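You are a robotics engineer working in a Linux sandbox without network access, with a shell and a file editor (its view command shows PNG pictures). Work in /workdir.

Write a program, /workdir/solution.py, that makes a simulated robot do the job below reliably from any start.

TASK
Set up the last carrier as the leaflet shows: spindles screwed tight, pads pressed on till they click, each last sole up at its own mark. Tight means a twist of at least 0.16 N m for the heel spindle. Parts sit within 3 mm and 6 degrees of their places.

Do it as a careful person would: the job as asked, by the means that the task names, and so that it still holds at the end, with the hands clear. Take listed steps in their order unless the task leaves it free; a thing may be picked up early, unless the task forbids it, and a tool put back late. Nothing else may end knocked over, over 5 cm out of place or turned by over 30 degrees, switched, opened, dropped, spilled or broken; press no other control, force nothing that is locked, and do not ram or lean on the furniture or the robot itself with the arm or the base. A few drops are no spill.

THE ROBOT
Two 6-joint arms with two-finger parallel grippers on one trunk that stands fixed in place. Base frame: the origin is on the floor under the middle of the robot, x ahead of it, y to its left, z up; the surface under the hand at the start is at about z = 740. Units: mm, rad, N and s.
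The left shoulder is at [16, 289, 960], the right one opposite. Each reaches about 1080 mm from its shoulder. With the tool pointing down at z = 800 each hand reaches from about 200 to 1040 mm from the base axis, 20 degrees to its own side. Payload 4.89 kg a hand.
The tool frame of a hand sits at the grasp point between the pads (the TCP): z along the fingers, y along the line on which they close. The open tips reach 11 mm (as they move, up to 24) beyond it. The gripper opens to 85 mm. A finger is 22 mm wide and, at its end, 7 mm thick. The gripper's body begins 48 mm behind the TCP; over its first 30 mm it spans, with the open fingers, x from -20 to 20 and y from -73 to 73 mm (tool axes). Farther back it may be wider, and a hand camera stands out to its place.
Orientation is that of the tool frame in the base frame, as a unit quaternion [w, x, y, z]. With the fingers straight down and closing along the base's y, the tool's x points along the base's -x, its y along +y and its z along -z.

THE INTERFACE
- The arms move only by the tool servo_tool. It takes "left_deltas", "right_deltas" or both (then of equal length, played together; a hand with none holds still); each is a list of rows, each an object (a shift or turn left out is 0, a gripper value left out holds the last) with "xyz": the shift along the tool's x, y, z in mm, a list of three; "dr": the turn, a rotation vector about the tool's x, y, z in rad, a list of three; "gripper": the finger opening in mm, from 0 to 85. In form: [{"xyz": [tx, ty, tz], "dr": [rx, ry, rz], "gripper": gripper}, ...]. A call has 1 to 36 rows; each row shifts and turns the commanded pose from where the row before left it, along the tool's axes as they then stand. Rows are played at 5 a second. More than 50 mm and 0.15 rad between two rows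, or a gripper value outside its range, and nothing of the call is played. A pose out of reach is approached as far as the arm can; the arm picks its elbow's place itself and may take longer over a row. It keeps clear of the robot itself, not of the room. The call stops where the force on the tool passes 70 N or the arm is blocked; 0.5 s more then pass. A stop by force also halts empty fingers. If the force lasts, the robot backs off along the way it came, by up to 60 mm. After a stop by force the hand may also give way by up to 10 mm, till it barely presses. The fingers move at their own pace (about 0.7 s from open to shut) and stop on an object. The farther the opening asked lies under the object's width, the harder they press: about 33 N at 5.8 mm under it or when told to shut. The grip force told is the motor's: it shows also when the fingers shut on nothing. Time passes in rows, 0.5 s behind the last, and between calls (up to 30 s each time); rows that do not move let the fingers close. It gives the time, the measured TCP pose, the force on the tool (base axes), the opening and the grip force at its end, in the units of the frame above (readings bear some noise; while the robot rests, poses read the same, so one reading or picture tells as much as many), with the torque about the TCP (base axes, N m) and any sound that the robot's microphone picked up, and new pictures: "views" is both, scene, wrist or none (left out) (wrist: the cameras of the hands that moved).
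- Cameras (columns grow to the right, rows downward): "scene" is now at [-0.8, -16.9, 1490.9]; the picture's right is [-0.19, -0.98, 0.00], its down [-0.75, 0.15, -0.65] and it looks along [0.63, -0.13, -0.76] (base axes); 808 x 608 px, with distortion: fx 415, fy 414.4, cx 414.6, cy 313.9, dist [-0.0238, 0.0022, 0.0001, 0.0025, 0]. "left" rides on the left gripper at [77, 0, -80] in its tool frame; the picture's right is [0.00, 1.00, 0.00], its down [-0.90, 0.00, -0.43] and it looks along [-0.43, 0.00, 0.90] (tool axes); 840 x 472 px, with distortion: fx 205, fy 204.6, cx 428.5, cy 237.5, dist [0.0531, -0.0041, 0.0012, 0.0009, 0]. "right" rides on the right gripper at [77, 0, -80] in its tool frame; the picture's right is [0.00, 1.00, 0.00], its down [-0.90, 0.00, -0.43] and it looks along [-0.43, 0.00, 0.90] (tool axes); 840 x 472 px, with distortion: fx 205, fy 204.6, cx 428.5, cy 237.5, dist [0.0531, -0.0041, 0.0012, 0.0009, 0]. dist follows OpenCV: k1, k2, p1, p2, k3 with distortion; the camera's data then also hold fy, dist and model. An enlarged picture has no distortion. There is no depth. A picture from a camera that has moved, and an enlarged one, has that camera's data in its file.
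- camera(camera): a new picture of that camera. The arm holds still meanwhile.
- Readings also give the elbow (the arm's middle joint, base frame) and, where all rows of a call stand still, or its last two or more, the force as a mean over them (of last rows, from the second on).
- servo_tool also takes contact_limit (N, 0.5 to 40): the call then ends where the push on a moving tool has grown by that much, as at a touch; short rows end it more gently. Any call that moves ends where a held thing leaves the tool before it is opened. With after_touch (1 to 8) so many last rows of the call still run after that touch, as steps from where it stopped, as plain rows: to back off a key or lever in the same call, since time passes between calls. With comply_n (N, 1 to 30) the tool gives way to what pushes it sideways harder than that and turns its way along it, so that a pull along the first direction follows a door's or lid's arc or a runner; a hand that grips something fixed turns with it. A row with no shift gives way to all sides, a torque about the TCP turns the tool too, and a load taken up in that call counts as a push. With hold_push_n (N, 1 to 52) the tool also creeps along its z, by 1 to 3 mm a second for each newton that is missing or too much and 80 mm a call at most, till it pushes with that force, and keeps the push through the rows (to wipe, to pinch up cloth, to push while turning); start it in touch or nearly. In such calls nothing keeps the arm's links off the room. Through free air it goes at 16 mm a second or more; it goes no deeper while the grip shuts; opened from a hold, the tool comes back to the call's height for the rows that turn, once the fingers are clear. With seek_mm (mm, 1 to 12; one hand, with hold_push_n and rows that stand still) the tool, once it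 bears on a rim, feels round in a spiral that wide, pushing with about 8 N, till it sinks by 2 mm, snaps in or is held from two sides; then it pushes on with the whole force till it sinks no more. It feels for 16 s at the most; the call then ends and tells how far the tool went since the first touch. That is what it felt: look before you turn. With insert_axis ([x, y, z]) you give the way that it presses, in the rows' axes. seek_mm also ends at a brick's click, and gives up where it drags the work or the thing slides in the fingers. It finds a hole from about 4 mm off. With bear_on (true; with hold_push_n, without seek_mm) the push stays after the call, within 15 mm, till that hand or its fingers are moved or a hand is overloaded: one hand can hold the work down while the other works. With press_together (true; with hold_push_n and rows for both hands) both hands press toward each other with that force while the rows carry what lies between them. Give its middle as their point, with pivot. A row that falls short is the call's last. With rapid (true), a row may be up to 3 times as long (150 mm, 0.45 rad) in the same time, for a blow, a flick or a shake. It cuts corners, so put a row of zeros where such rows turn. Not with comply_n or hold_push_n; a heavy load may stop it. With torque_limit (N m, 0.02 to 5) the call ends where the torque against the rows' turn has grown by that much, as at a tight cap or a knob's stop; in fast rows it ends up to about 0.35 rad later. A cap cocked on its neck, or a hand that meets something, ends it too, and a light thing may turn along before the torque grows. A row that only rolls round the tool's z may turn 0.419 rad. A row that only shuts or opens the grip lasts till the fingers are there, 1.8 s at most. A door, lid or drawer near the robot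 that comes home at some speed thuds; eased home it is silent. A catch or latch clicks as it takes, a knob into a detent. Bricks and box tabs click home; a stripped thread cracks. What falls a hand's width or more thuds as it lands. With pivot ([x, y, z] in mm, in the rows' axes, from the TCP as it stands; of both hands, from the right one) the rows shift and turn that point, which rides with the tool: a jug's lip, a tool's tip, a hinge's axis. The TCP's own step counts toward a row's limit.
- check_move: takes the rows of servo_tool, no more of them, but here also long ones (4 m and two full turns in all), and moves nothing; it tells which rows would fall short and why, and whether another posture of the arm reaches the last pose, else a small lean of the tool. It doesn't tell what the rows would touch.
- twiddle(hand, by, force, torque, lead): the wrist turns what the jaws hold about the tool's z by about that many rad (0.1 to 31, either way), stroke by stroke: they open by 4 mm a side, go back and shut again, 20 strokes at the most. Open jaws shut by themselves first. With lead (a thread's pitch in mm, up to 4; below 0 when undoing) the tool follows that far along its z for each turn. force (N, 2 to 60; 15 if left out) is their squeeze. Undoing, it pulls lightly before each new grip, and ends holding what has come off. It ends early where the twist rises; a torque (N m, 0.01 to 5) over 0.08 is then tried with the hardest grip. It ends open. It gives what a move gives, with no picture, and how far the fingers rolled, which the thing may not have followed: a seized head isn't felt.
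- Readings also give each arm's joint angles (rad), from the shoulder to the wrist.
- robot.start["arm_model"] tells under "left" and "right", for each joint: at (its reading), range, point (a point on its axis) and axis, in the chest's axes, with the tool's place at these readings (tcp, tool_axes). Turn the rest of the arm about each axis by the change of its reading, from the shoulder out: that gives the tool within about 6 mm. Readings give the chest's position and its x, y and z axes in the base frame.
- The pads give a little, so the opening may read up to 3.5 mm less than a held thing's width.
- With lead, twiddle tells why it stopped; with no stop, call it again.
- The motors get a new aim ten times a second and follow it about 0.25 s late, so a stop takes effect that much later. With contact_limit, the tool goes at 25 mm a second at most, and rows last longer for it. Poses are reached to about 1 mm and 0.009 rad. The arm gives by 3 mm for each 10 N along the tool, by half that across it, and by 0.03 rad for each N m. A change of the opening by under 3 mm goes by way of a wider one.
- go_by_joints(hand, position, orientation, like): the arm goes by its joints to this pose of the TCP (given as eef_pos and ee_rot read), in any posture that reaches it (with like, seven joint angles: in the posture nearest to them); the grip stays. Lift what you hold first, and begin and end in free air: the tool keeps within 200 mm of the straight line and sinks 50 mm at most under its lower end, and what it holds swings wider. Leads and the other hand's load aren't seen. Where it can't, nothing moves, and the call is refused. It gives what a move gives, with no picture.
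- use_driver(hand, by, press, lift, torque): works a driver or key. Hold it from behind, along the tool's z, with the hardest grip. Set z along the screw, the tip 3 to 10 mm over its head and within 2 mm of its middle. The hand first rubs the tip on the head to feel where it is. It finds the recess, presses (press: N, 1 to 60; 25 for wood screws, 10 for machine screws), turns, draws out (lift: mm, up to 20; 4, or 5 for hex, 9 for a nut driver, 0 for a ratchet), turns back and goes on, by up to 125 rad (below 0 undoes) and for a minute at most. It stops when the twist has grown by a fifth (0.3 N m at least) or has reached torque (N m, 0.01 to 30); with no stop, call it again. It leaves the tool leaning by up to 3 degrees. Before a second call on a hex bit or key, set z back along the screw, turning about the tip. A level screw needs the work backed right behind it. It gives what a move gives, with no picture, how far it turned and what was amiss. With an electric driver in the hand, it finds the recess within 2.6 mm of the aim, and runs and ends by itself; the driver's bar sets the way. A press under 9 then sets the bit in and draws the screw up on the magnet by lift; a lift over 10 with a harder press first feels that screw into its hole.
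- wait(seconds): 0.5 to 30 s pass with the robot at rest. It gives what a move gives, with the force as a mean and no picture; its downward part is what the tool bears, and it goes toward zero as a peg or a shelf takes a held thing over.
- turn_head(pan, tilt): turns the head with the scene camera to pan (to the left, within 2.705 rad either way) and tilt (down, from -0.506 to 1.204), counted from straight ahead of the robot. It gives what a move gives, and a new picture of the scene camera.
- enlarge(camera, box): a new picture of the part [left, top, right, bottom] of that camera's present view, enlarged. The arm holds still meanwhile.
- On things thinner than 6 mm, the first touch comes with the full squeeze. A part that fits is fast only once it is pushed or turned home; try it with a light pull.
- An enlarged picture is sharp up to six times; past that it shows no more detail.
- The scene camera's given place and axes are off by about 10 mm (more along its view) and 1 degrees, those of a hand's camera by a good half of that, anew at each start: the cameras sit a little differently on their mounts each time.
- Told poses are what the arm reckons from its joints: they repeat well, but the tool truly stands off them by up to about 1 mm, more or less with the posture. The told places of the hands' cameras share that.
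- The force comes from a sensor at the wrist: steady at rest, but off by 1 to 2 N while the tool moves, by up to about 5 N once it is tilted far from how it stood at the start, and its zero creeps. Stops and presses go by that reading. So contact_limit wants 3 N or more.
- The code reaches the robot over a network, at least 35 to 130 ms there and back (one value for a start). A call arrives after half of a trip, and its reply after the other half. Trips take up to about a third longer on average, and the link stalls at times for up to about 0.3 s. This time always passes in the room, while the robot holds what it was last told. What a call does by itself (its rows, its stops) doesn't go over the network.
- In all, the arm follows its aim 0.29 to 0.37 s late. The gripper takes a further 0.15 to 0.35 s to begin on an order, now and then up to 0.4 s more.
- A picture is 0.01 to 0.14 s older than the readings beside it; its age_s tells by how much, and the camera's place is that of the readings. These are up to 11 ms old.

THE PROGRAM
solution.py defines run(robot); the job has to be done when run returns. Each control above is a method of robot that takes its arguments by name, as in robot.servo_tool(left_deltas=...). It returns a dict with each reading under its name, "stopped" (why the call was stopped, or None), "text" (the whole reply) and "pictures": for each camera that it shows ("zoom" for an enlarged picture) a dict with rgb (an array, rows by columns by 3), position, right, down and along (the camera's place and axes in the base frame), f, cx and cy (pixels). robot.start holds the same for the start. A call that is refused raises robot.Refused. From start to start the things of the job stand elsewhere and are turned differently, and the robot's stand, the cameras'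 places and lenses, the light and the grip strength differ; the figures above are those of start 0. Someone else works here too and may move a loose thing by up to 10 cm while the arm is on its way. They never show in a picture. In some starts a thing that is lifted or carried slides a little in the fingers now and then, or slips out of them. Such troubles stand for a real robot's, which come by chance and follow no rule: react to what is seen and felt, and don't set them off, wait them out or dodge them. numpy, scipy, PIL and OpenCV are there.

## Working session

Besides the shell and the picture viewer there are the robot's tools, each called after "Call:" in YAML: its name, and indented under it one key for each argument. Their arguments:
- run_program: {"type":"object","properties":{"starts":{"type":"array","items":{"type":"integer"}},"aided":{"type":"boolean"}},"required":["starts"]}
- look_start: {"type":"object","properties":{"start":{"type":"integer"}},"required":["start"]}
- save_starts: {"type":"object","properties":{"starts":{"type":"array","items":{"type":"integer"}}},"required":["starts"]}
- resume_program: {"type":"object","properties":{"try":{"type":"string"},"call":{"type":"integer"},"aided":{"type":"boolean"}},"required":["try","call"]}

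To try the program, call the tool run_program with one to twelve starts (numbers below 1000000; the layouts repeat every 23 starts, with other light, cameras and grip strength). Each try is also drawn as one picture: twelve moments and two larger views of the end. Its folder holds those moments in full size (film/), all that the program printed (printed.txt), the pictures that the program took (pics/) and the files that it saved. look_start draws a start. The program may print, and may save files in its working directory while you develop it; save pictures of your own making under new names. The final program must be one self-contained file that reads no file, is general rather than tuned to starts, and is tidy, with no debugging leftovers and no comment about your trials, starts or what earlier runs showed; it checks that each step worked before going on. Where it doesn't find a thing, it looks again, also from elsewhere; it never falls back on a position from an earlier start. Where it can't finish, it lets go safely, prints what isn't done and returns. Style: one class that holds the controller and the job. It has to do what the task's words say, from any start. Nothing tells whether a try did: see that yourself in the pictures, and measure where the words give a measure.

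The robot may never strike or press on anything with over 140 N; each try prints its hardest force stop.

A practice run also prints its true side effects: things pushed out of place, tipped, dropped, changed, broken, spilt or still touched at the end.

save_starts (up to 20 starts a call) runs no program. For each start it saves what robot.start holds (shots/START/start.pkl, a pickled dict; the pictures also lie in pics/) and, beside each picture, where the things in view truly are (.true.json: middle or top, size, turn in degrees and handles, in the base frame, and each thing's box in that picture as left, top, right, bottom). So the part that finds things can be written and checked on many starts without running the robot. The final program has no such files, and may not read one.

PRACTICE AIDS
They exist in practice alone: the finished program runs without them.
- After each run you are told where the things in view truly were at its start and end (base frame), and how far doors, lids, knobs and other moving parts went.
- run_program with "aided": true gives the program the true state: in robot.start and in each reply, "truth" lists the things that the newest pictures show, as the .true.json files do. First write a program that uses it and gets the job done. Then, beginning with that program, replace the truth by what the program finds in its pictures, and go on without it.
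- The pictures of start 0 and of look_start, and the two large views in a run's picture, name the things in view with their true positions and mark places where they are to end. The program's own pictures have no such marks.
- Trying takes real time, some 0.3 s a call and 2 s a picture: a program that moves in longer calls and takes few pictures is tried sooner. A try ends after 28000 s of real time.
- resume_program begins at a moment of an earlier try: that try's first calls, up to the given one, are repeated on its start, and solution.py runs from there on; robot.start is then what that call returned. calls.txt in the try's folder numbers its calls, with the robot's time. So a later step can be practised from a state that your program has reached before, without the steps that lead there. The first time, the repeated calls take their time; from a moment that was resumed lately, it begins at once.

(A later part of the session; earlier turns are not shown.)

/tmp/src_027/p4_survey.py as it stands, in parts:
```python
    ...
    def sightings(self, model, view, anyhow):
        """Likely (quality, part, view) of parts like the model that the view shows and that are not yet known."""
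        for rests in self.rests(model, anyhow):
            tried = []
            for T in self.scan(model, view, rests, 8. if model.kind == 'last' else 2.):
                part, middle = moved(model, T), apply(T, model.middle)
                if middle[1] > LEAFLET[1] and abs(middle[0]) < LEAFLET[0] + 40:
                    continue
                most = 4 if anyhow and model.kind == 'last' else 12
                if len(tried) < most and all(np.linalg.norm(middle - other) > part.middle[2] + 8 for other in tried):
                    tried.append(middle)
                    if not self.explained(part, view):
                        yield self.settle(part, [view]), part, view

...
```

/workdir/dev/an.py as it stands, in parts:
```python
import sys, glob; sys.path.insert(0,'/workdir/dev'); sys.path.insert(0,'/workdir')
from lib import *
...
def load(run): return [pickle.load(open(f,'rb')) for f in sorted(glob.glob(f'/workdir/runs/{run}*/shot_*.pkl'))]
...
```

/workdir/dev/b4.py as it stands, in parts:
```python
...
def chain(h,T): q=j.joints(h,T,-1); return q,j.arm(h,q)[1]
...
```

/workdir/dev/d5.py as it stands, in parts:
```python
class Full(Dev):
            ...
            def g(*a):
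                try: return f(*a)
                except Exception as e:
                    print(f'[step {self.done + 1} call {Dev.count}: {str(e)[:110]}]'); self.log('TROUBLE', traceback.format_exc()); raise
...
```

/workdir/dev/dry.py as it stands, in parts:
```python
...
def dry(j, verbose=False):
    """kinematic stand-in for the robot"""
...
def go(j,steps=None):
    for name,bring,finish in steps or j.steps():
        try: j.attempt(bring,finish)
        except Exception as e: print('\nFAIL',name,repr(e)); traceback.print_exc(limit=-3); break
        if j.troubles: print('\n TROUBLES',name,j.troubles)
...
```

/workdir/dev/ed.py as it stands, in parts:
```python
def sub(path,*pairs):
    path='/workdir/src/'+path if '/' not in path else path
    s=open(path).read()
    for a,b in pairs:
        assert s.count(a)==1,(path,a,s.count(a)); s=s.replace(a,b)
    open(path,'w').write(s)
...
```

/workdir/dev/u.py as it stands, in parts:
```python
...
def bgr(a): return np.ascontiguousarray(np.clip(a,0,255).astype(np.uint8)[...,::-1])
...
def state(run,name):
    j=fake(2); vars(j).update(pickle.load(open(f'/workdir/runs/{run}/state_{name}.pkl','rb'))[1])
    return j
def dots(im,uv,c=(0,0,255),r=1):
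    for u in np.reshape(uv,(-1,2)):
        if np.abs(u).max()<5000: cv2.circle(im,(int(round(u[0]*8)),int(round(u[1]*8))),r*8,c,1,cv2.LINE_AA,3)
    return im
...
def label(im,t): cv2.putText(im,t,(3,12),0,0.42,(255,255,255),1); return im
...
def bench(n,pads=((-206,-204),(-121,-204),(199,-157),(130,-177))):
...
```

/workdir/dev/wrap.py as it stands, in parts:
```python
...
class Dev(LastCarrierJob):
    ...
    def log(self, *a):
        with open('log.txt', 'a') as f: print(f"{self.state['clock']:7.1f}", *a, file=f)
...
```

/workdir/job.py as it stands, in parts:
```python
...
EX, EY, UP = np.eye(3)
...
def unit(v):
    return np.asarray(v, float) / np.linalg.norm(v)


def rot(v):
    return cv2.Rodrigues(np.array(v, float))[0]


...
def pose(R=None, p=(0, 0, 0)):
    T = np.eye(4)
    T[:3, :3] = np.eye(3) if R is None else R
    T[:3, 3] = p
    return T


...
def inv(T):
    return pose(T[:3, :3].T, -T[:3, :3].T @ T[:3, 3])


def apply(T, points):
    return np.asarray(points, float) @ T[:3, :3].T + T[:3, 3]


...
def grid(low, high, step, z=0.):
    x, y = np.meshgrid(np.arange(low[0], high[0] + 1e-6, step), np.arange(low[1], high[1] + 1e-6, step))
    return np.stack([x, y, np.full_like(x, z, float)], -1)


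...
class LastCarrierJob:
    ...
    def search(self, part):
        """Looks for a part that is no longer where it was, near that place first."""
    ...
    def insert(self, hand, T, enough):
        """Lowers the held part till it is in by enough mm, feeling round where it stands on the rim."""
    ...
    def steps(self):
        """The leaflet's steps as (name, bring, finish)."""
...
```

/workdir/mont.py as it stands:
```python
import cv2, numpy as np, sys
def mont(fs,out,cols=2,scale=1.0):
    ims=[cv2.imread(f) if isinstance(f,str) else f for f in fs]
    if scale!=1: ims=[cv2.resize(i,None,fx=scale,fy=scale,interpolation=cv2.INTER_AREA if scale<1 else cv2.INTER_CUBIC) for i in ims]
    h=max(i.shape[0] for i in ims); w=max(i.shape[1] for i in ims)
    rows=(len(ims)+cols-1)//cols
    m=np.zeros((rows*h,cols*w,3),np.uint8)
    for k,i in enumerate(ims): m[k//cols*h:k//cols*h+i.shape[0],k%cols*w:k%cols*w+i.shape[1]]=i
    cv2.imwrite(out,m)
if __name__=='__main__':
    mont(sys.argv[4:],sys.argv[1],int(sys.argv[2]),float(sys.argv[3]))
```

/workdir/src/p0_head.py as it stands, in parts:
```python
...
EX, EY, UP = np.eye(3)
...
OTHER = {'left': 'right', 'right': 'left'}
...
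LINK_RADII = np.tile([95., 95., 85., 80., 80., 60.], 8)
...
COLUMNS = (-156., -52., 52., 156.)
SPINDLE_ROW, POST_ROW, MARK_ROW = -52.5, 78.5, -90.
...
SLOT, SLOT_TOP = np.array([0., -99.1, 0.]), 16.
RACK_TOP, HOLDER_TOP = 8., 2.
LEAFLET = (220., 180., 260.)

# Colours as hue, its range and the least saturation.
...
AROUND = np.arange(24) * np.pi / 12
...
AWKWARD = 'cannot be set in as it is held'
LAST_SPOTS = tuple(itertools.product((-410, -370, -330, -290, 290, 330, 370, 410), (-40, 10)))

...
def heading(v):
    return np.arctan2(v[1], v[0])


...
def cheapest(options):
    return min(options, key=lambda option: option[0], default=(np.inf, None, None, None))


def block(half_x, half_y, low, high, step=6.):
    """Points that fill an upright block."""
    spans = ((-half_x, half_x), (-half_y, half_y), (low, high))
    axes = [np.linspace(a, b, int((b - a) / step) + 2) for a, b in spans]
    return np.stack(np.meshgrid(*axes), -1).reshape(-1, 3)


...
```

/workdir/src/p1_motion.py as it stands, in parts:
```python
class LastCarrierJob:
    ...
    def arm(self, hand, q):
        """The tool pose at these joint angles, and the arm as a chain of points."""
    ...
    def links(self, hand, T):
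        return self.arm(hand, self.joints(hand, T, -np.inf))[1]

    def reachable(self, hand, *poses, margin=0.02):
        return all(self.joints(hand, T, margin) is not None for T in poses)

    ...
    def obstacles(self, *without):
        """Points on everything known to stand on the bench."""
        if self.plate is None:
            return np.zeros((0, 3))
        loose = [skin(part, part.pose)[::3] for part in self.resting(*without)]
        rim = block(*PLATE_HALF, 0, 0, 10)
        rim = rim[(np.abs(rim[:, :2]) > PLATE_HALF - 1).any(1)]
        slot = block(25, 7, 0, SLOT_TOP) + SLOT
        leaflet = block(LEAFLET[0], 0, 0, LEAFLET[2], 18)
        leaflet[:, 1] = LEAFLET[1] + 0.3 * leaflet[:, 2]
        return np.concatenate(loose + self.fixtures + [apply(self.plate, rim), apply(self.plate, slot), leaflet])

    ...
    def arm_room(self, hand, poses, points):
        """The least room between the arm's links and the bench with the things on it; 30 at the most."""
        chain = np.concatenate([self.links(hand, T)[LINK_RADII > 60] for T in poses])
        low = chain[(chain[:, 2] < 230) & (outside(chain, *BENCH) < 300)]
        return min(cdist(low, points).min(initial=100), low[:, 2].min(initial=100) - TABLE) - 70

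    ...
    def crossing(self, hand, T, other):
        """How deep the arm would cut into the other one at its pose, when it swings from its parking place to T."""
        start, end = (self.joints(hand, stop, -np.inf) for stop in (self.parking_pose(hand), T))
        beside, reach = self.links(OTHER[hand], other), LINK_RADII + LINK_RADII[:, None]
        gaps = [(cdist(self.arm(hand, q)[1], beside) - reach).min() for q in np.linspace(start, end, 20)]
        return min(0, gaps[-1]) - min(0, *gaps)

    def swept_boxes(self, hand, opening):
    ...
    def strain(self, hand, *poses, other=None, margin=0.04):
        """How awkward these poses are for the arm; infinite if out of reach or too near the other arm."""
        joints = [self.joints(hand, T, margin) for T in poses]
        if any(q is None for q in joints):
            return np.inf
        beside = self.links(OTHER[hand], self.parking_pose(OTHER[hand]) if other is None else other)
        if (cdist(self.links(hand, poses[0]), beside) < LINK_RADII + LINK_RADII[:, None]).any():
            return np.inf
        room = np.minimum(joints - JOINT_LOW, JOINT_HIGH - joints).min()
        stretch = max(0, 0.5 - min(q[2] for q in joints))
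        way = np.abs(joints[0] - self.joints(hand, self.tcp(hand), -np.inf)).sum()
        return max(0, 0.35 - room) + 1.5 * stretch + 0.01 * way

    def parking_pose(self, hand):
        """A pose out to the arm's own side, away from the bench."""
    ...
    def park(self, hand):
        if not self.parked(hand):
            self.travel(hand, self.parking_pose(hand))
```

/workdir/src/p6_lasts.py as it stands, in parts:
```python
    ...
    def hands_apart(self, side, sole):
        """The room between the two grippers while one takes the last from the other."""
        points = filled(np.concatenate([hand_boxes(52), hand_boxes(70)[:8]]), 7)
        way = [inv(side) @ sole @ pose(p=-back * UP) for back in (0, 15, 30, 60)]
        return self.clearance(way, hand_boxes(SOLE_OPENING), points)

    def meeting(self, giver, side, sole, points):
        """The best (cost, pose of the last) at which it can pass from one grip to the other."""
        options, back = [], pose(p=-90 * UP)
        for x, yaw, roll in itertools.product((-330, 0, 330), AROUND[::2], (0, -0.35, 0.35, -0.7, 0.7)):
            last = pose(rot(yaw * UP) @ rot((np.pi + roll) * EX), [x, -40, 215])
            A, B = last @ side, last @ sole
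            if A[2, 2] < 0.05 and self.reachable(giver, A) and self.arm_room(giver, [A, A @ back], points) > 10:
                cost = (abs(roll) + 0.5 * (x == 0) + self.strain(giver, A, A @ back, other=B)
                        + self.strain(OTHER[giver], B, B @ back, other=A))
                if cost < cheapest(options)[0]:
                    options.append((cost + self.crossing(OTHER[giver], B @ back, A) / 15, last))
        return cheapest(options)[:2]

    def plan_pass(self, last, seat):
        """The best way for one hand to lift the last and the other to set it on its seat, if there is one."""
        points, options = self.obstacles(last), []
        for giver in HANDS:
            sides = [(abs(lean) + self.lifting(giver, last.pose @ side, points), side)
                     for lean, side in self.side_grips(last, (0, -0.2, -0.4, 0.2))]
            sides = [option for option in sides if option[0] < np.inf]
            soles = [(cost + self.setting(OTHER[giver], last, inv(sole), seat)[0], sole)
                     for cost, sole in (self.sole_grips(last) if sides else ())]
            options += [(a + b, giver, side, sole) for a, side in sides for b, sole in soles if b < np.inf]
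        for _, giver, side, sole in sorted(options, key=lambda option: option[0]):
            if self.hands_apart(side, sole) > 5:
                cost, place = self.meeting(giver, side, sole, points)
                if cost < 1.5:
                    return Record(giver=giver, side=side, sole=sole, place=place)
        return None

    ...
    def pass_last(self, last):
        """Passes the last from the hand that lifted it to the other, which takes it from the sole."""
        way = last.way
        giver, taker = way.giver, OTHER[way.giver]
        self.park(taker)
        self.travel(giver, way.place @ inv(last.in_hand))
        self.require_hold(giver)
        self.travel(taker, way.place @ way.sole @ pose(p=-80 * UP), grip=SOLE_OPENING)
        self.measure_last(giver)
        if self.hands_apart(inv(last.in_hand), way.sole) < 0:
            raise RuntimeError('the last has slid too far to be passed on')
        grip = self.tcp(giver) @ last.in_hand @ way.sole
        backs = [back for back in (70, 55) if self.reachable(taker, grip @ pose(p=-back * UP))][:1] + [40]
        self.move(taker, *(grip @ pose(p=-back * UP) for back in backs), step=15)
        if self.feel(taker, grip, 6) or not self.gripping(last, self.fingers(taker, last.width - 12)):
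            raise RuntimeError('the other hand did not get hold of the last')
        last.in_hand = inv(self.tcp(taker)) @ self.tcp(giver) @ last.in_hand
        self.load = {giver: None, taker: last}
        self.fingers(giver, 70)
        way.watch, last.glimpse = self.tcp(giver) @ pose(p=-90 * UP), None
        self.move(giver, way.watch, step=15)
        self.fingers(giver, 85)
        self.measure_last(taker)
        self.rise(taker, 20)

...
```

```bash
cd /workdir && cat > dev/w1.py <<'E'
from u import *
import json
ims=[]
for n,run in ((1,'021_start1'),(7,'026_start7')):
    j=state(run,'0'); st=pickle.load(open(f'/workdir/shots/{n}/start.pkl','rb')); p=st['pictures']['scene']
    R=np.array([p['right'],p['down'],p['along']]); F=j.frame['left']; im=bgr(p['rgb']).copy()
    def pr(P):
        L=(apply(F,P)-p['position'])@R.T; ok=L[:,2]>50; return (L[:,:2]/L[:,2:]*p['f']+[p['cx'],p['cy']])[ok]
    xs=np.linspace(-1200,1200,120)
    for y,z,c in ((280,-21,(0,255,0)),(400,-21,(0,0,255)),(400,-761,(255,0,0)),(500,-761,(255,255,0)),(600,-761,(255,0,255))):
        dots(im,pr(np.c_[xs,0*xs+y,0*xs+z]),c,1)
    ims.append(im)
cv2.imwrite('/tmp/a.png',np.hstack(ims))
E
cd dev && python3 w1.py; cd ..; grep -h "leant" runs/*/log.txt | cut -c1-330
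```

```text
 1166.8 479 bring_last/pass_last/move r 9  [331.02  61.49 235.04] F [2.5 0.9 2.6] M [ 0.2   0.06 -0.47] w 70.4 0.1 the right wrist leant on something, up to 6 N
 1168.3 480 bring_last/pass_last/fingers r 2  [331.02  61.63 235.04] F [2.7 0.3 2.4] M [ 0.21  0.06 -0.49] w 85.1 0.1 the right wrist leant on something, up to 4 N
 1261.3 596 bring_last/pass_last/move r 8  [331.79  60.99 234.52] F [2.4 0.7 1.7] M [ 0.08  0.04 -0.4 ] w 69.9 0.1 the right wrist leant on something, up to 5 N
 1262.8 597 bring_last/pass_last/fingers r 2  [331.86  61.06 234.22] F [2.2 0.7 1.6] M [ 0.13  0.04 -0.43] w 85.1 0.2 the right wrist leant on something, up to 4 N
  566.6 311 bring_last/pass_last/move r 8  [331.47  61.66 234.81] F [ 2.4 -0.5  2. ] M [ 0.21  0.13 -0.34] w 70.4 0.1 the right wrist leant on something, up to 4 N
  568.3 312 bring_last/pass_last/fingers r 2  [331.54  61.74 234.61] F [ 2.3 -1.   1.7] M [ 0.18  0.13 -0.29] w 85.3 0.0 the right wrist leant on something, up to 4 N
 1093.4 538 bring_last/pass_last/move r 8  [333.31  62.92 236.04] F [ 1.7 -1.3 -0.6] M [-0.18  0.01 -0.24] w 70.0 0.2 the right wrist leant on something, up to 5 N
 1095.0 539 bring_last/pass_last/fingers r 2  [333.31  62.92 234.74] F [ 1.7 -1.7 -0.9] M [-0.13  0.01 -0.27] w 85.0 0.0 the right wrist leant on something, up to 5 N
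 1108.9 559 bring_last/pass_last/move r 8  [332.35  62.16 234.98] F [-2.1 -0.2 -2.7] M [-0.47 -0.06  0.37] w 69.9 0.0 the right wrist leant on something, up to 5 N
 1110.7 560 bring_last/pass_last/fingers r 2  [331.71  63.22 234.58] F [-2.  -0.3 -2.5] M [-0.46 -0.06  0.32] w 84.8 0.1 the right wrist leant on something, up to 4 N
```

View /tmp/a.png

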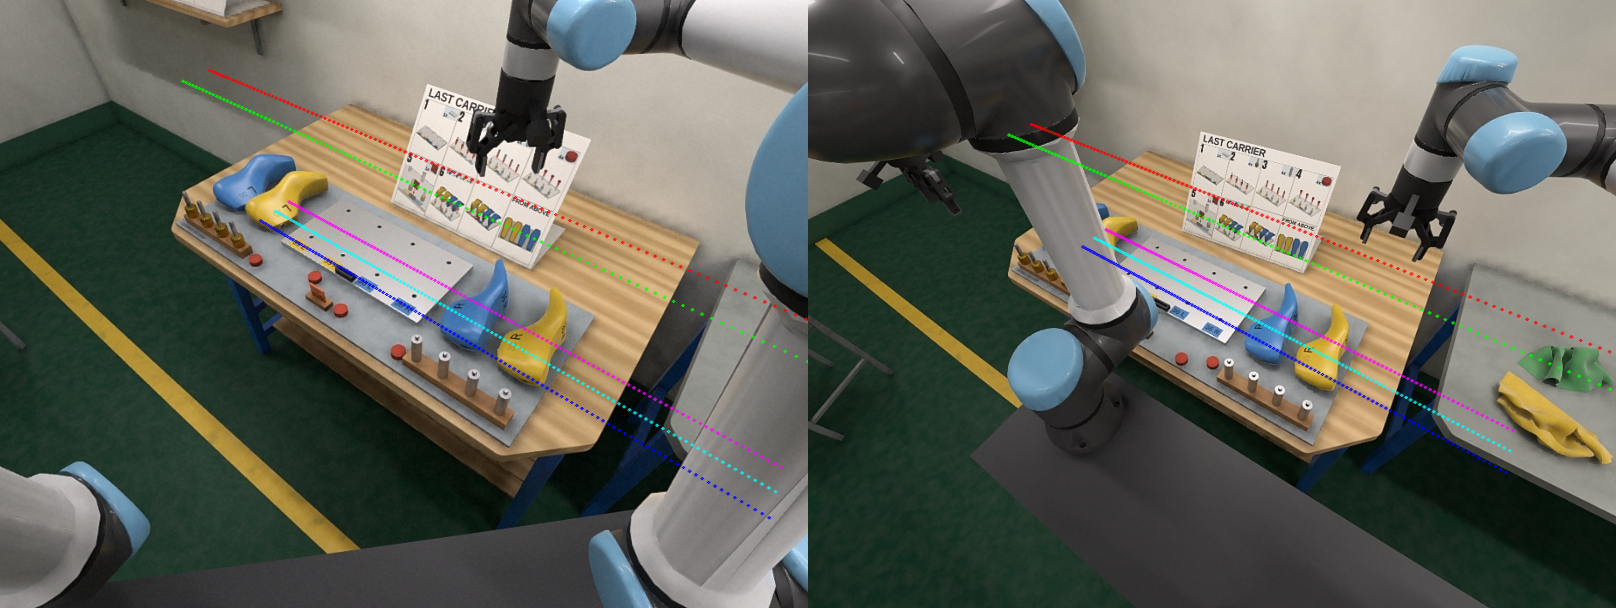

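```bash
cd /workdir && cat > dev/w2.py <<'E'
from u import *
rays={}
for n,run,pts in ((1,'021_start1',dict(tl=(427,85),tr=(590,137),br=(535,268),bl=(390,208),farR=(698,243),farL=(352,105),skirt1=(113,124),skirt2=(200,178))),(7,'026_start7',dict(tl=(392,131),tr=(533,166),br=(498,272),bl=(375,232),farR=(638,245),farL=(340,152)))):
    j=state(run,'0'); st=pickle.load(open(f'/workdir/shots/{n}/start.pkl','rb')); p=st['pictures']['scene']
    R=np.array([p['right'],p['down'],p['along']]); F=inv(j.frame['left'])
    for k,uv in pts.items():
        q=cv2.undistortPoints(np.array([[uv]],float),np.array([[p['f'],0,p['cx']],[0,p['f'],p['cy']],[0,0,1]]),np.array(p.get('dist',[0]*5)))[0,0]
        d=F[:3,:3]@(np.r_[q,1]@R); o=apply(F,p['position']); rays.setdefault(k,[]).append((o,unit(d)))
        z=-761 if 'skirt' in k else -21
        if k[0]!='t': print(n,k,o+d*(z-o[2])/d[2])
        else:
            print(n,k,[ (o+d*(z-o[2])/d[2]).round() for z in (220,260,300)])
for k in ('tl','tr'):
    A=sum(np.eye(3)-np.outer(d,d) for o,d in rays[k]); b=sum((np.eye(3)-np.outer(d,d))@o for o,d in rays[k]); print(k,np.linalg.solve(A,b))
E
cd dev && python3 w2.py; cd ..; ./lg 027_start24 305 313; grep -n "^311\|^ *311" runs/027_start24/calls.txt | cut -c1-300
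```

```text
1 tl [array([-129.,  365.,  220.]), array([-76., 291., 260.]), array([-22., 216., 300.])]
1 tr [array([304., 375., 220.]), array([323., 300., 260.]), array([342., 224., 300.])]
1 br [323.3  187.39 -21.  ]
1 bl [-93.07 156.86 -21.  ]
1 farR [607.46 514.53 -21.  ]
1 farL [-570.78  529.23  -21.  ]
1 skirt1 [-2821.     470.79  -761.  ]
1 skirt2 [-1791.73   442.33  -761.  ]
7 tl [array([-210.,  364.,  220.]), array([-158.,  296.,  260.]), array([-106.,  227.,  300.])]
7 tr [array([224., 411., 220.]), array([242., 339., 260.]), array([259., 266., 300.])]
7 br [253.41 235.09 -21.  ]
7 bl [-160.58  179.65  -21.  ]
7 farR [574.84 590.68 -21.  ]
7 farL [-598.04  509.33  -21.  ]
tl [ 331.7  -316.4   600.27]
tr [ -304.01  2678.17 -1014.31]
305 screw_home/fingers l 2 [155.6 -52.8 31.0] F [-0.3 0 -0.7] w 36.8 0.0
306 screw_home/wind_back l 11 [155.8 -52.8 30.7] F [0.2 -0.2 0.2] w 36.8 0.1
307 screw_home/move l 3 [155.8 -52.7 32.3] F [0.4 0.3 -0.5] w 36.8 0.1
308 screw_home/tighten l 1 [155.8 -52.7 32.2] F [0.2 0.2 -0.5] w 36.8 0.1
309 screw_home/tighten l 1 [155.8 -52.7 32.2] F [0.1 0.2 -0.3] w 36.8 0.1
310 screw_home/tighten l 1 [155.8 -52.7 32.2] F [0.2 0.3 -0.4] w 36.8 0.0
311 tighten/fingers l 2 [156.3 -53.0 32.1] F [2.1 -0.3 0] w 28.0 28.1
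312 screw_home/tighten l 2 [156.3 -53.1 32.1] F [0.9 -0.2 0.1] w 28.0 27.9
313 screw_home/tighten l 2 [156.3 -53.1 32.1] F [-0.1 -0.1 -0.3] w 28.0 27.7
311:311 639.0 s servo_tool
```

```bash
cd /workdir && python3 -c "
import json
d=json.load(open('shots/1/pics/000_scene.true.json'))
d=d if isinstance(d,list) else d.get('things',d)
for t in d: print({k:v for k,v in t.items() if k!='box'})
" | cut -c1-220
```

```text
{'name': 'carrier plate', 'centre': [797.0, -33.0, 763.0], 'size': [410.0, 215.0, 28.0], 'yaw': -135.0, 'tilt': 0, 'foot_top_z': [749.0, 777.0]}
{'name': 'toe post', 'centre': [484.0, -88.0, 799.0], 'size': [20.0, 20.0, 82.0], 'yaw': -135.0, 'tilt': 0, 'foot_top_z': [758.0, 840.0]}
{'name': 'left-foot yellow last', 'centre': [998.0, 162.0, 779.0], 'size': [223.0, 84.0, 100.0], 'yaw': -53.0, 'tilt': 102, 'foot_top_z': [715.0, 842.0]}
{'name': 'toe post', 'centre': [441.0, -130.0, 799.0], 'size': [20.0, 20.0, 82.0], 'yaw': -135.0, 'tilt': 0, 'foot_top_z': [758.0, 840.0]}
{'name': 'right-foot yellow last', 'centre': [509.0, -326.0, 779.0], 'size': [223.0, 84.0, 100.0], 'yaw': -37.0, 'tilt': 102, 'foot_top_z': [715.0, 842.0]}
{'name': 'toe post', 'centre': [399.0, -173.0, 799.0], 'size': [20.0, 20.0, 82.0], 'yaw': -135.0, 'tilt': 0, 'foot_top_z': [758.0, 840.0]}
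{'name': 'left-foot blue last', 'centre': [1090.0, 254.0, 779.0], 'size': [229.0, 85.0, 100.0], 'yaw': -53.0, 'tilt': 102, 'foot_top_z': [715.0, 844.0]}
{'name': 'toe post', 'centre': [356.0, -215.0, 799.0], 'size': [20.0, 20.0, 82.0], 'yaw': -135.0, 'tilt': 0, 'foot_top_z': [758.0, 840.0]}
{'name': 'right-foot blue last', 'centre': [602.0, -234.0, 779.0], 'size': [229.0, 85.0, 100.0], 'yaw': -37.0, 'tilt': 102, 'foot_top_z': [715.0, 844.0]}
{'name': 'lot tag', 'centre': [668.0, 96.0, 774.0], 'size': [40.0, 4.0, 46.0], 'yaw': -135.0, 'tilt': 0, 'foot_top_z': [751.0, 797.0]}
{'name': 'heel spindle', 'centre': [979.0, 407.0, 800.0], 'size': [28.0, 28.0, 82.0], 'yaw': -135.0, 'tilt': 0, 'foot_top_z': [759.0, 841.0]}
{'name': 'toe pad', 'centre': [810.0, 242.0, 757.0], 'size': [30.0, 30.0, 16.0], 'yaw': 56.0, 'tilt': 0, 'foot_top_z': [749.0, 765.0]}
{'name': 'heel spindle', 'centre': [936.0, 365.0, 800.0], 'size': [28.0, 28.0, 82.0], 'yaw': -135.0, 'tilt': 0, 'foot_top_z': [759.0, 841.0]}
{'name': 'toe pad', 'centre': [737.0, 106.0, 757.0], 'size': [30.0, 30.0, 16.0], 'yaw': -18.0, 'tilt': 0, 'foot_top_z': [749.0, 765.0]}
{'name': 'heel spindle', 'centre': [894.0, 322.0, 800.0], 'size': [28.0, 28.0, 82.0], 'yaw': -135.0, 'tilt': 0, 'foot_top_z': [759.0, 841.0]}
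{'name': 'toe pad', 'centre': [633.0, 51.0, 757.0], 'size': [30.0, 30.0, 16.0], 'yaw': 104.0, 'tilt': 0, 'foot_top_z': [749.0, 765.0]}
```

Call:
save_starts:
  starts: [12,13,14,15,16,17]

```text
shots/12: start.pkl, pics/000_scene.true.json, pics/000_right.true.json, pics/000_left.true.json
shots/13: start.pkl, pics/000_scene.true.json, pics/000_right.true.json, pics/000_left.true.json
shots/14: start.pkl, pics/000_scene.true.json, pics/000_right.true.json, pics/000_left.true.json
shots/15: start.pkl, pics/000_scene.true.json, pics/000_right.true.json, pics/000_left.true.json
shots/16: start.pkl, pics/000_scene.true.json, pics/000_right.true.json, pics/000_left.true.json
shots/17: start.pkl, pics/000_scene.true.json, pics/000_right.true.json, pics/000_left.true.json
```

```bash
cd /workdir && cat > dev/w3.py <<'E'
from u import *
import json
ims=[]
for n in range(18):
    st=pickle.load(open(f'/workdir/shots/{n}/start.pkl','rb')); p=st['pictures']['scene']
    d=json.load(open(f'/workdir/shots/{n}/pics/000_scene.true.json')); d=d if isinstance(d,list) else d.get('things',d)
    pl=[t for t in d if t['name']=='carrier plate']
    if not pl: print(n,'no plate'); continue
    pl=pl[0]; F=pose(rot(np.radians(pl['yaw'])*UP),[*pl['centre'][:2],761])
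    R=np.array([p['right'],p['down'],p['along']]); g=grid((-700,50),(700,650),2.8,-21)[::-1]
    L=(apply(F,g)-p['position'])@R.T
    uv=cv2.projectPoints(L.reshape(-1,3),np.zeros(3),np.zeros(3),np.array([[p['f'],0,p['cx']],[0,p['f'],p['cy']],[0,0,1]]),np.array(p.get('dist',[0]*5),float))[0].reshape(*g.shape[:2],2).astype(np.float32)
    im=cv2.remap(bgr(p['rgb']),uv[...,0],uv[...,1],cv2.INTER_LINEAR)
    for x in range(-600,601,200): cv2.line(im,(int((x+700)/2.8),0),(int((x+700)/2.8),999),(0,0,255),1)
    for y in (200,400): cv2.line(im,(0,int((650-y)/2.8)),(999,int((650-y)/2.8)),(0,0,255),1)
    ims.append(label(im,str(n)))
while len(ims)%3: ims.append(0*ims[0])
cv2.imwrite('/tmp/a.png',np.vstack([np.hstack(ims[i:i+3]) for i in range(0,len(ims),3)]))
E
cd dev && python3 w3.py
```

```text
(no output)
```

View /tmp/a.png

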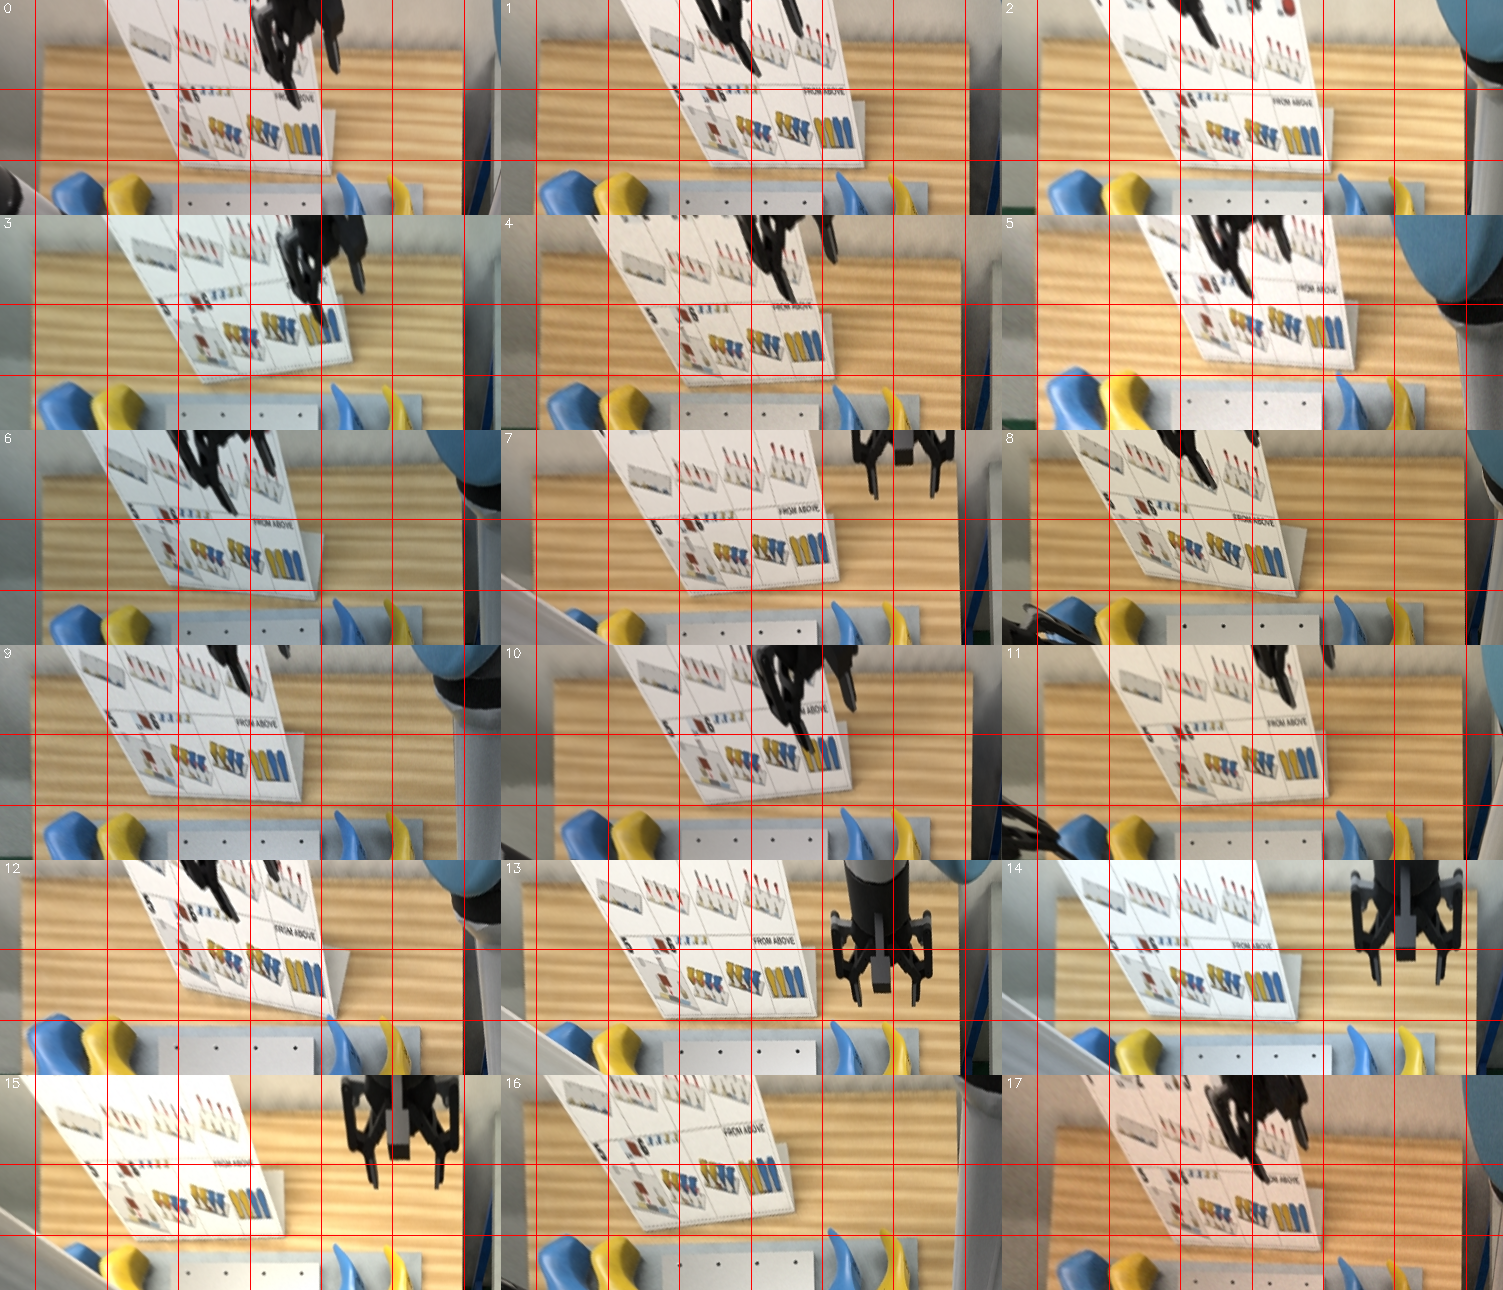

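```bash
cd /workdir && cp -r src /tmp/src_031 && cat dev/ed.py && cat > /tmp/e1.py <<'E'
import sys; sys.path.insert(0,'/workdir/dev')
from ed import *
sub('p0_head.py',("LEAFLET = (220., 180., 260.)\n","LEAFLET = Record(half_width=330., foot=165., depth=130., height=275., slope=0.3)\n"))
sub('p1_motion.py',
("""        leaflet = block(LEAFLET[0], 0, 0, LEAFLET[2], 18)
        leaflet[:, 1] = LEAFLET[1] + 0.3 * leaflet[:, 2]
""","""        leaflet = block(LEAFLET.half_width, LEAFLET.depth / 2, 0, LEAFLET.height, 28)
        leaflet[:, 1] += LEAFLET.foot + LEAFLET.depth / 2 + LEAFLET.slope * leaflet[:, 2]
"""),
("chain[(chain[:, 2] < 230) &","chain[(chain[:, 2] < LEAFLET.height + 100) &"),
('''        """How deep the arm would cut into the other one at its pose, when it swings from its parking place to T."""''',
 '''        """How much room is lacking to the other arm at its pose, when this one swings from its parking place to T."""'''),
("        return min(0, gaps[-1]) - min(0, *gaps)\n","        return max(0, 15 - min(gaps))\n"),
("""        if (cdist(self.links(hand, poses[0]), beside) < LINK_RADII + LINK_RADII[:, None]).any():
""","""        if any((cdist(self.arm(hand, q)[1], beside) < LINK_RADII + LINK_RADII[:, None]).any() for q in joints):
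"""))
sub('p4_survey.py',("middle[1] > LEAFLET[1] and abs(middle[0]) < LEAFLET[0] + 40","middle[1] > LEAFLET.foot and abs(middle[0]) < LEAFLET.half_width + 20"))
s=open('/workdir/src/p6_lasts.py').read()
a=s.index('    def meeting('); b=s.index('    def plan_pass(')
s=s[:a]+'''    def meeting(self, giver, side, sole, place, points):
        """The cost of passing the last from one grip to the other while it is at this place."""
        A, B, back = place @ side, place @ sole, pose(p=-90 * UP)
        if A[2, 2] > 0.05 or not self.reachable(giver, A):
            return np.inf
        cost = self.strain(giver, A, A @ back, other=B) + self.strain(OTHER[giver], B, B @ back, other=A)
        if cost > 1.5 or self.arm_room(giver, [A, A @ back], points) < 10:
            return np.inf
        return cost + self.crossing(OTHER[giver], B @ back, A) / 30

    def meeting_places(self, giver, side, sole, points):
        """Different poses of the last at which it can pass from one grip to the other, the best first."""
        options = []
        for (x, y), yaw in itertools.product(MEETING_SPOTS, AROUND[::2]):
            places = ((roll, pose(rot(yaw * UP) @ rot((np.pi + roll) * EX), [x, y, 215]))
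                      for roll in (0, -0.35, 0.35, -0.7, 0.7))
            options.append(cheapest((abs(roll) + 0.5 * (x == 0) + self.meeting(giver, side, sole, place, points), place)
                                    for roll, place in places))
        return [place for cost, place in sorted(options, key=lambda option: option[0]) if cost < 1.5]

'''+s[b:]
open('/workdir/src/p6_lasts.py','w').write(s)
sub('p6_lasts.py',("""            if self.hands_apart(side, sole) > 5:
                cost, place = self.meeting(giver, side, sole, points)
                if cost < 1.5:
                    return Record(giver=giver, side=side, sole=sole, place=place)
""","""            places = self.hands_apart(side, sole) > 5 and self.meeting_places(giver, side, sole, points)
            if places:
                return Record(giver=giver, side=side, sole=sole, places=places)
"""),
("""        giver, taker = way.giver, OTHER[way.giver]
        self.park(taker)
""","""        giver, taker = way.giver, OTHER[way.giver]
        way.place = way.places[len(self.troubles) % len(way.places)]
        self.park(taker)
"""))
sub('p0_head.py',("LAST_SPOTS = ","MEETING_SPOTS = (-330, -40), (0, -40), (330, -40), (-330, -130), (330, -130)\nLAST_SPOTS = "))
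E
python3 /tmp/e1.py && ./build.sh && cat > dev/h7.py <<'E'
from dry import *
def ready(n):
    j=dry(bench(n))
    for kind,y,z in (('spindle',SPINDLE_ROW,0),('post',POST_ROW,0),('pad',POST_ROW,63)):
        for p,c in zip([p for p in j.parts if p.kind==kind],COLUMNS): vars(p).update(pose=pose(p=[c,y,z]),placed=True)
    for p in j.parts:
        if p.kind=='tag': vars(p).update(pose=pose(p=SLOT+16*UP),placed=True)
    return j
def gap(j,hand,T,other): return (cdist(j.links(hand,T),j.links(OTHER[hand],other))-LINK_RADII-LINK_RADII[:,None]).min()
if __name__=='__main__':
  for n in sys.argv[1:]:
    t0=time.time(); j=ready(eval(n)); pl=j.pass_last; print(n)
    def pass_last(l):
        w=l.way; place=w.places[0]; A=place@w.side; B=place@w.sole@pose(p=-80*UP); t=OTHER[w.giver]; P=j.parking_pose(t)
        print('\n  pass',w.giver,place[:3,3],np.degrees(heading(place[:3,0])).round(),f'roll {np.arccos(-place[2,2]):.2f} alts',len(w.places),'goal gap',gap(j,t,B,A).round(),'cross',round(j.crossing(t,B,A)),end=' '); return pl(l)
    j.pass_last=pass_last
    go(j,j.steps()[13:17]); print(f'cpu {time.time()-t0:.0f}',flush=True)
E
cd dev && (python3 h7.py 15 1 7 > /tmp/o1 2>&1 & python3 h7.py 5 3 13 > /tmp/o2 2>&1; wait; cat /tmp/o1 /tmp/o2)
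```

```text
def sub(path,*pairs):
    path='/workdir/src/'+path if '/' not in path else path
    s=open(path).read()
    for a,b in pairs:
        assert s.count(a)==1,(path,a,s.count(a)); s=s.replace(a,b)
    open(path,'w').write(s)
def between(path,a,b,new):
    path='/workdir/src/'+path if '/' not in path else path
    s=open(path).read(); i=s.index(a); k=s.index(b,i) if b else len(s); open(path,'w').write(s[:i]+new+s[k:])
2167 solution.py
15
l0.2
  pass left [ 330. -130.  215.] 90.0 roll 0.35 alts 10 goal gap 56.0 cross 0 >r0.4 r0.4
  pass right [330. -40. 215.] -120.0 roll 0.00 alts 11 goal gap 128.0 cross 0 >l0.1 l0.2>l0.2 r0.4
  pass right [330. -40. 215.] 0.0 roll 0.00 alts 12 goal gap 106.0 cross 0 >l0.1 l0.2>l0.2 r0.4
  pass right [330. -40. 215.] 0.0 roll 0.00 alts 12 goal gap 106.0 cross 0 >l0.1 cpu 20
1
r0.4
  pass right [ 330. -130.  215.] 0.0 roll 0.00 alts 7 goal gap 128.0 cross 0 >l0.1 r0.4
  pass right [330. -40. 215.] 0.0 roll 0.00 alts 7 goal gap 128.0 cross 0 >l0.1 l0.5>l0.5 r0.4
  pass right [330. -40. 215.] 120.0 roll 0.00 alts 10 goal gap 50.0 cross 0 >l0.1 l0.4>l0.4 r0.4
  pass right [330. -40. 215.] 120.0 roll 0.00 alts 10 goal gap 50.0 cross 0 >l0.1 cpu 29
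7
l0.4
  pass left [330. -40. 215.] 90.0 roll 0.00 alts 10 goal gap 24.0 cross 0 >r0.1 r0.4
  pass right [ 330. -130.  215.] 0.0 roll 0.00 alts 14 goal gap 128.0 cross 0 >l0.1 l0.2>l0.2 r0.4
  pass right [330. -40. 215.] 0.0 roll 0.00 alts 11 goal gap 122.0 cross 0 >l0.1 l0.2>l0.2 r0.4
  pass right [330. -40. 215.] 0.0 roll 0.00 alts 11 goal gap 122.0 cross 0 >l0.1 cpu 25
5
r0.4
  pass right [ 330. -130.  215.] 0.0 roll 0.00 alts 7 goal gap 124.0 cross 0 >l0.1 r0.4
  pass right [ 330. -130.  215.] 0.0 roll 0.00 alts 7 goal gap 124.0 cross 0 >l0.1 l0.5>l0.5 r0.4
  pass right [ 330. -130.  215.] 120.0 roll 0.00 alts 10 goal gap 9.0 cross 6 >l0.3 l0.5>l0.5 r0.4
  pass right [330. -40. 215.] 120.0 roll 0.00 alts 9 goal gap 17.0 cross 0 >l0.1 cpu 26
3
r0.4
  pass right [ 330. -130.  215.] 0.0 roll 0.00 alts 7 goal gap 128.0 cross 0 >l0.1 r0.4
  pass right [ 330. -130.  215.] 0.0 roll 0.00 alts 7 goal gap 128.0 cross 0 >l0.1 l0.5>l0.5 r0.4
  pass right [330. -40. 215.] 120.0 roll 0.00 alts 9 goal gap 21.0 cross 0 >l0.3 l0.5>l0.5 r0.4
  pass right [330. -40. 215.] 120.0 roll 0.00 alts 8 goal gap 45.0 cross 0 >l0.1 cpu 21
13
r0.4
  pass right [ 330. -130.  215.] 0.0 roll 0.00 alts 14 goal gap 128.0 cross 0 >l0.1 r0.4
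  pass right [ 330. -130.  215.] 0.0 roll 0.00 alts 14 goal gap 128.0 cross 0 >l0.1 l0.2>l0.2 r0.4
  pass right [330. -40. 215.] 0.0 roll 0.00 alts 10 goal gap 128.0 cross 0 >l0.1 l0.2>l0.2 r0.4
  pass right [330. -40. 215.] 0.0 roll 0.00 alts 12 goal gap 128.0 cross 0 >l0.1 cpu 20
```

```bash
cd /workdir && cat > /tmp/e2.py <<'E'
import sys; sys.path.insert(0,'/workdir/dev')
from ed import *
sub('p0_head.py',("MEETING_SPOTS = (-330, -40), (0, -40), (330, -40), (-330, -130), (330, -130)\n","MEETING_SPOTS = {(-330, -40): 0., (330, -40): 0., (-330, -110): 0.3, (330, -110): 0.3, (0, -40): 0.5}\n"))
sub('p6_lasts.py',("for (x, y), yaw in itertools.product(MEETING_SPOTS, AROUND[::2]):","for (spot, cost), yaw in itertools.product(MEETING_SPOTS.items(), AROUND[::2]):"),
("[x, y, 215]","[*spot, 215]"),("abs(roll) + 0.5 * (x == 0) + self.meeting","cost + abs(roll) + self.meeting"))
E
python3 /tmp/e2.py && ./build.sh && cat > dev/s5.py <<'E'
import re,glob,collections
import numpy as np
for f in sorted(glob.glob('/workdir/runs/0[23]*/log.txt')):
    run=f.split('/')[-2]; seq=[]; cur=None
    for l in open(f):
        if 'drop_in/insert/feel' in l or 'insert/feel' in l and 'set_pad' not in l:
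            m=re.search(r'\[\s*([-\d.]+)\s+([-\d.]+)\s+([-\d.]+)\s*\] F',l)
            if 'set_pad' in l: continue
            cur=(cur or [])+[f"{float(m.group(3)):.0f}"]
        elif 'insert/seek' in l:
            m=re.search(r'\[\s*([-\d.]+)\s+([-\d.]+)\s+([-\d.]+)\s*\] F',l); cur.append(f"S{float(m.group(3)):.0f}")
        elif 'insert/press' in l and cur: cur.append('p')
        elif ('let_go' in l or 'TROUBLE' in l) and cur:
            if len(cur)>1: seq.append(' '.join(cur)+(' T' if 'TROUBLE' in l else ''))
            cur=None
    if seq: print(run,' | '.join(seq))
E
python3 dev/s5.py
```

```text
2167 solution.py
021_start1 62 S50
021_start10 62 S49
021_start11 57 S44 | 62 S50
021_start2 57 S44 | 62 S50
021_start4 57 S44 | 57 S44 | 57 S44 | 62 S50
021_start5 55 S44 | 58 S45 | 62 S50
021_start6 77 S71
021_start8 62 S50
021_start9 62 S50
022_start11 62 62 62 62 62 50
022_start2 48 36 | 62 62 62 62 62 62 62 62 62 62 62 62 62 62 62 62 62 62 62 62 62 62 62 61 62 62 62 62 62 62 T | 62 50
022_start5 48 48 48 48 48 48 48 48 48 48 48 48 48 48 48 48 48 48 48 48 48 48 36 | 62 62 50
022_start6 62 62 62 62 62 63 63 62 62 62 62 63 62 62 62 62 63 62 63 62 63 62 62 62 62 63 62 62 62 63 T | 62 62 62 62 62 62 62 62 63 62 62 62 62 62 62 62 62 62 62 63 62 63 62 62 62 62 62 62 62 62 T | 62 62 62 62 62 51
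024_start23 57 S44 | 52 S39
024_start26 57 S56 56 56 56 56 56 56 56 56 S43 | 57 S44
024_start27 57 S44
024_start28 85 S71
024_start30 56 S43
024_start33 62 S51
027_start24 57 S44 | 57 S44 | 57 S44
031_start14 58 S56 55 p 54 p | 77 S74 75 75 75 75 75 75 75 75 S56 | 52 S41 | 57 S44
031_start16 54 S44
```

```bash
cd /workdir && cat runs/031_start14/printed.txt | head -30; grep -n "SAVED" runs/031_start14/log.txt; ./lg 031_start14 325 375 | head -90
```

```text
[step 5 call 353: the post is not seen on its seat]
[step 5 call 365: the post is not seen on its seat]
[step 5 call 422: the post is not seen on its seat]
[step 8 call 624: a post was not found again]
[step 8 call 748: a post was not found again]
[step 8 call 873: a post was not found again]
[step 8 call 943: no post can be brought there]
[step 8 call 948: no post can be brought there]
[step 8 call 952: no post can be brought there]
[step 8 call 956: no post can be brought there]
[step 8 call 960: no post can be brought there]
Stopped because no post can be brought there. Not done: toe post 4, toe pad 1, toe pad 2, toe pad 3, toe pad 4, lot tag, last 1, last 2, last 3, last 4, check at mark 1, check at mark 2, check at mark 3, check at mark 4.
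clock 2234 wall 4552
45:  109.3 SAVED 0 at call 59
113:  250.4 SAVED 1 at call 123
178:  378.0 SAVED 2 at call 185
257:  519.3 SAVED 3 at call 261
326:  646.7 SAVED 4 at call 327
495:  980.3 SAVED 5 at call 459
517: 1018.8 SAVED 6 at call 478
541: 1053.8 SAVED 7 at call 498
325 tighten/fingers l 2 [155.8 -52.9 31.9] F [-0.1 0.1 0.5] w 37.2 0.1
326 rise/move l 5 [156 -53.9 103.2] F [-0.1 -0.2 0.4] w 37.2 0.1
327 look left confirm/view_of
 fit seen_at spindle 0.68 [156.33 -53.38 0] moved [0.11 -0.13 0] [0 0 0]
SAVED 4 at call 327
329 travel/move l 12 [439.5 -183.5 119.2] F [0.2 0.3 0.7] w 36.5 0.1
330 look left approach/view_of
 fit settle post 0.85 [440.45 -183 8] moved [1.01 -0.32 0] [0 0 0]
331 approach/move l 4 [440.5 -182.7 99.8] F [0.2 0 0.7] w 36.1 0.1
332 pick/feel l 10 {7} [440.4 -182.6 51.9] F [0.1 0 0.6] w 36.1 0.1
333 pick/move l 3 [440.3 -182.4 52.0] F [-0.1 -0.1 0.4] w 36.1 0.0
334 take/fingers l 2 [440.3 -182.4 52.0] F [-0.2 0.1 0.4] w 20.1 22.3
335 rise/move l 7 [440.3 -182.6 88.2] F [0.1 -0.2 -1.2] w 20.1 21.9
337 travel/move l 22 [-153.2 67.4 95.7] F [-0.3 0.3 -1.7] w 19.8 21.8
338 look left drop_in/line_up
 sight check_hold post 0.68 in tool [-0.24 0.35 46.31] moved [0.03 0.35 2.26] [0 0 0]
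 sight check_hold post 0.69 in tool [-0.24 0.35 46.33] moved [0.03 0.35 2.28] [0 0 0]
 fit relocate hole 1.00 [-155.62 78.05 0] moved [0.38 -0.45 0] [0 0 0]
339 line_up/move l 3 [-156.5 84.6 96.2] F [0.1 0.3 -1.2] w 19.8 22.0
340 line_up/feel l 7 {6} [-155.6 85.0 61.6] F [0.1 0.3 -0.9] w 19.8 21.9
341 drop_in/feel l 13 {4} [-155.8 85.3 58.6] F [0.8 0.1 1.2] w 19.8 21.5 TOUCH5 
342 insert/move l 6 [-155.1 78.2 62.1] F [0.3 0.4 -1.2] w 19.8 21.8
343 insert/feel l 8 {9.0} [-155.3 78.5 58.1] F [-0.1 -0.2 1.4] w 19.8 22.2 TOUCH6 
344 insert/seek l 3 {'hold_push_n': 10, 'seek_mm': 6} [-161 85.1 55.8] F [-0.8 0.9 6.7] w 19.8 21.8 the left tool went since the first touch: [6.6, 5.4, -2.6]
345 insert/move l 6 [-154.5 77.7 56.2] F [0.3 0 -1] w 19.8 22.1
346 insert/feel l 6 {9.0} [-154.8 78.3 55.0] F [-0.1 -0.2 0.8] w 19.8 21.8 TOUCH4 
347 press/feel l 8 {15.0} [-154.7 78.1 54.6] F [0.4 0.3 0.9] w 19.8 22.0 TOUCH6 
348 insert/move l 4 [-155.6 77.7 58.4] F [0.1 0.1 -1.2] w 19.8 21.8
349 insert/feel l 7 {9.0} [-156.3 78.6 53.5] F [0.1 0 -0.8] w 19.8 21.8 TOUCH6 
350 press/feel l 7 {15.0} [-156.7 78.6 43.1] F [0.5 1.2 4.5] w 19.8 21.7
351 let_go/fingers l 2 [-156.7 78.5 43.0] F [0.1 0 0.6] w 36.1 0.0
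352 rise/move l 5 [-156.1 78.0 106.2] F [0.1 -0.1 0.5] w 36.1 0.2
353 look left confirm/view_of
 fit seen_at post 0.25 [-155.86 77.67 0] moved [-0.24 -0.38 0] [0 0 0]
TROUBLE Traceback (most recent call last):
354 free_hands/fingers l 2 [-156.1 78.0 106.2] F [-0.1 0.1 0.4] w 52.1 0.1
355 take_stock/free_hands l 16 {15} [-155.9 77.5 186.3] F [-0.1 -0.1 0.2] w 52.1 0.1
357 travel/move l 27 [-1.6 32.6 337.2] F [0.1 0.1 0.4] w 85.1 0.0
358 look left follow_plate/view_from_above
 fit follow_plate plate 0.98 [0.54 -0.38 0] moved [0.54 -0.38 0] [0 0 0]
360 travel/move l 10 [-199.0 104.2 214.2] F [-0.4 0.2 0.4] w 85.1 0.1
361 look left take_stock/view_from_above
 fit seen_at post 0.48 [-155.49 78.11 0] moved [0.13 0.06 0] [0 0 0]
363 travel/move l 19 [-156.8 78.1 102.7] F [-0.2 0 0.4] w 60.0 0.1
364 rise/move l 3 [-156.5 77.9 108.2] F [-0.1 0 0.1] w 60.0 0.0
365 look left confirm/view_of
 fit seen_at post 0.27 [-156.04 77.4 0] moved [-0.42 -0.65 0] [0 0 0]
TROUBLE Traceback (most recent call last):
366 free_hands/fingers l 2 [-156.5 77.9 108.2] F [-0.1 0 0.1] w 76.0 0.1
367 take_stock/free_hands l 16 {15} [-156.9 77.5 188.6] F [-0.1 0 0] w 76.0 0.1
369 travel/move l 27 [-0.0 32.4 335.9] F [-0.1 0.1 0] w 85.1 0.0
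370 look left follow_plate/view_from_above
 fit follow_plate plate 0.99 [0.43 -0.43 0] moved [0.43 -0.43 0] [0 0 0]
372 travel/move l 10 [-113.0 103.2 212.7] F [0.2 0.3 0] w 85.1 0.1
373 look left take_stock/view_from_above
 fit seen_at post 0.44 [-154.98 77.59 0] moved [0.64 -0.46 0] [0 0 0]
SEARCH post [-155.62 78.05 0]
375 travel/move l 10 [-66.1 111.8 247.7] F [0 0 0.2] w 85.1 0.1
```

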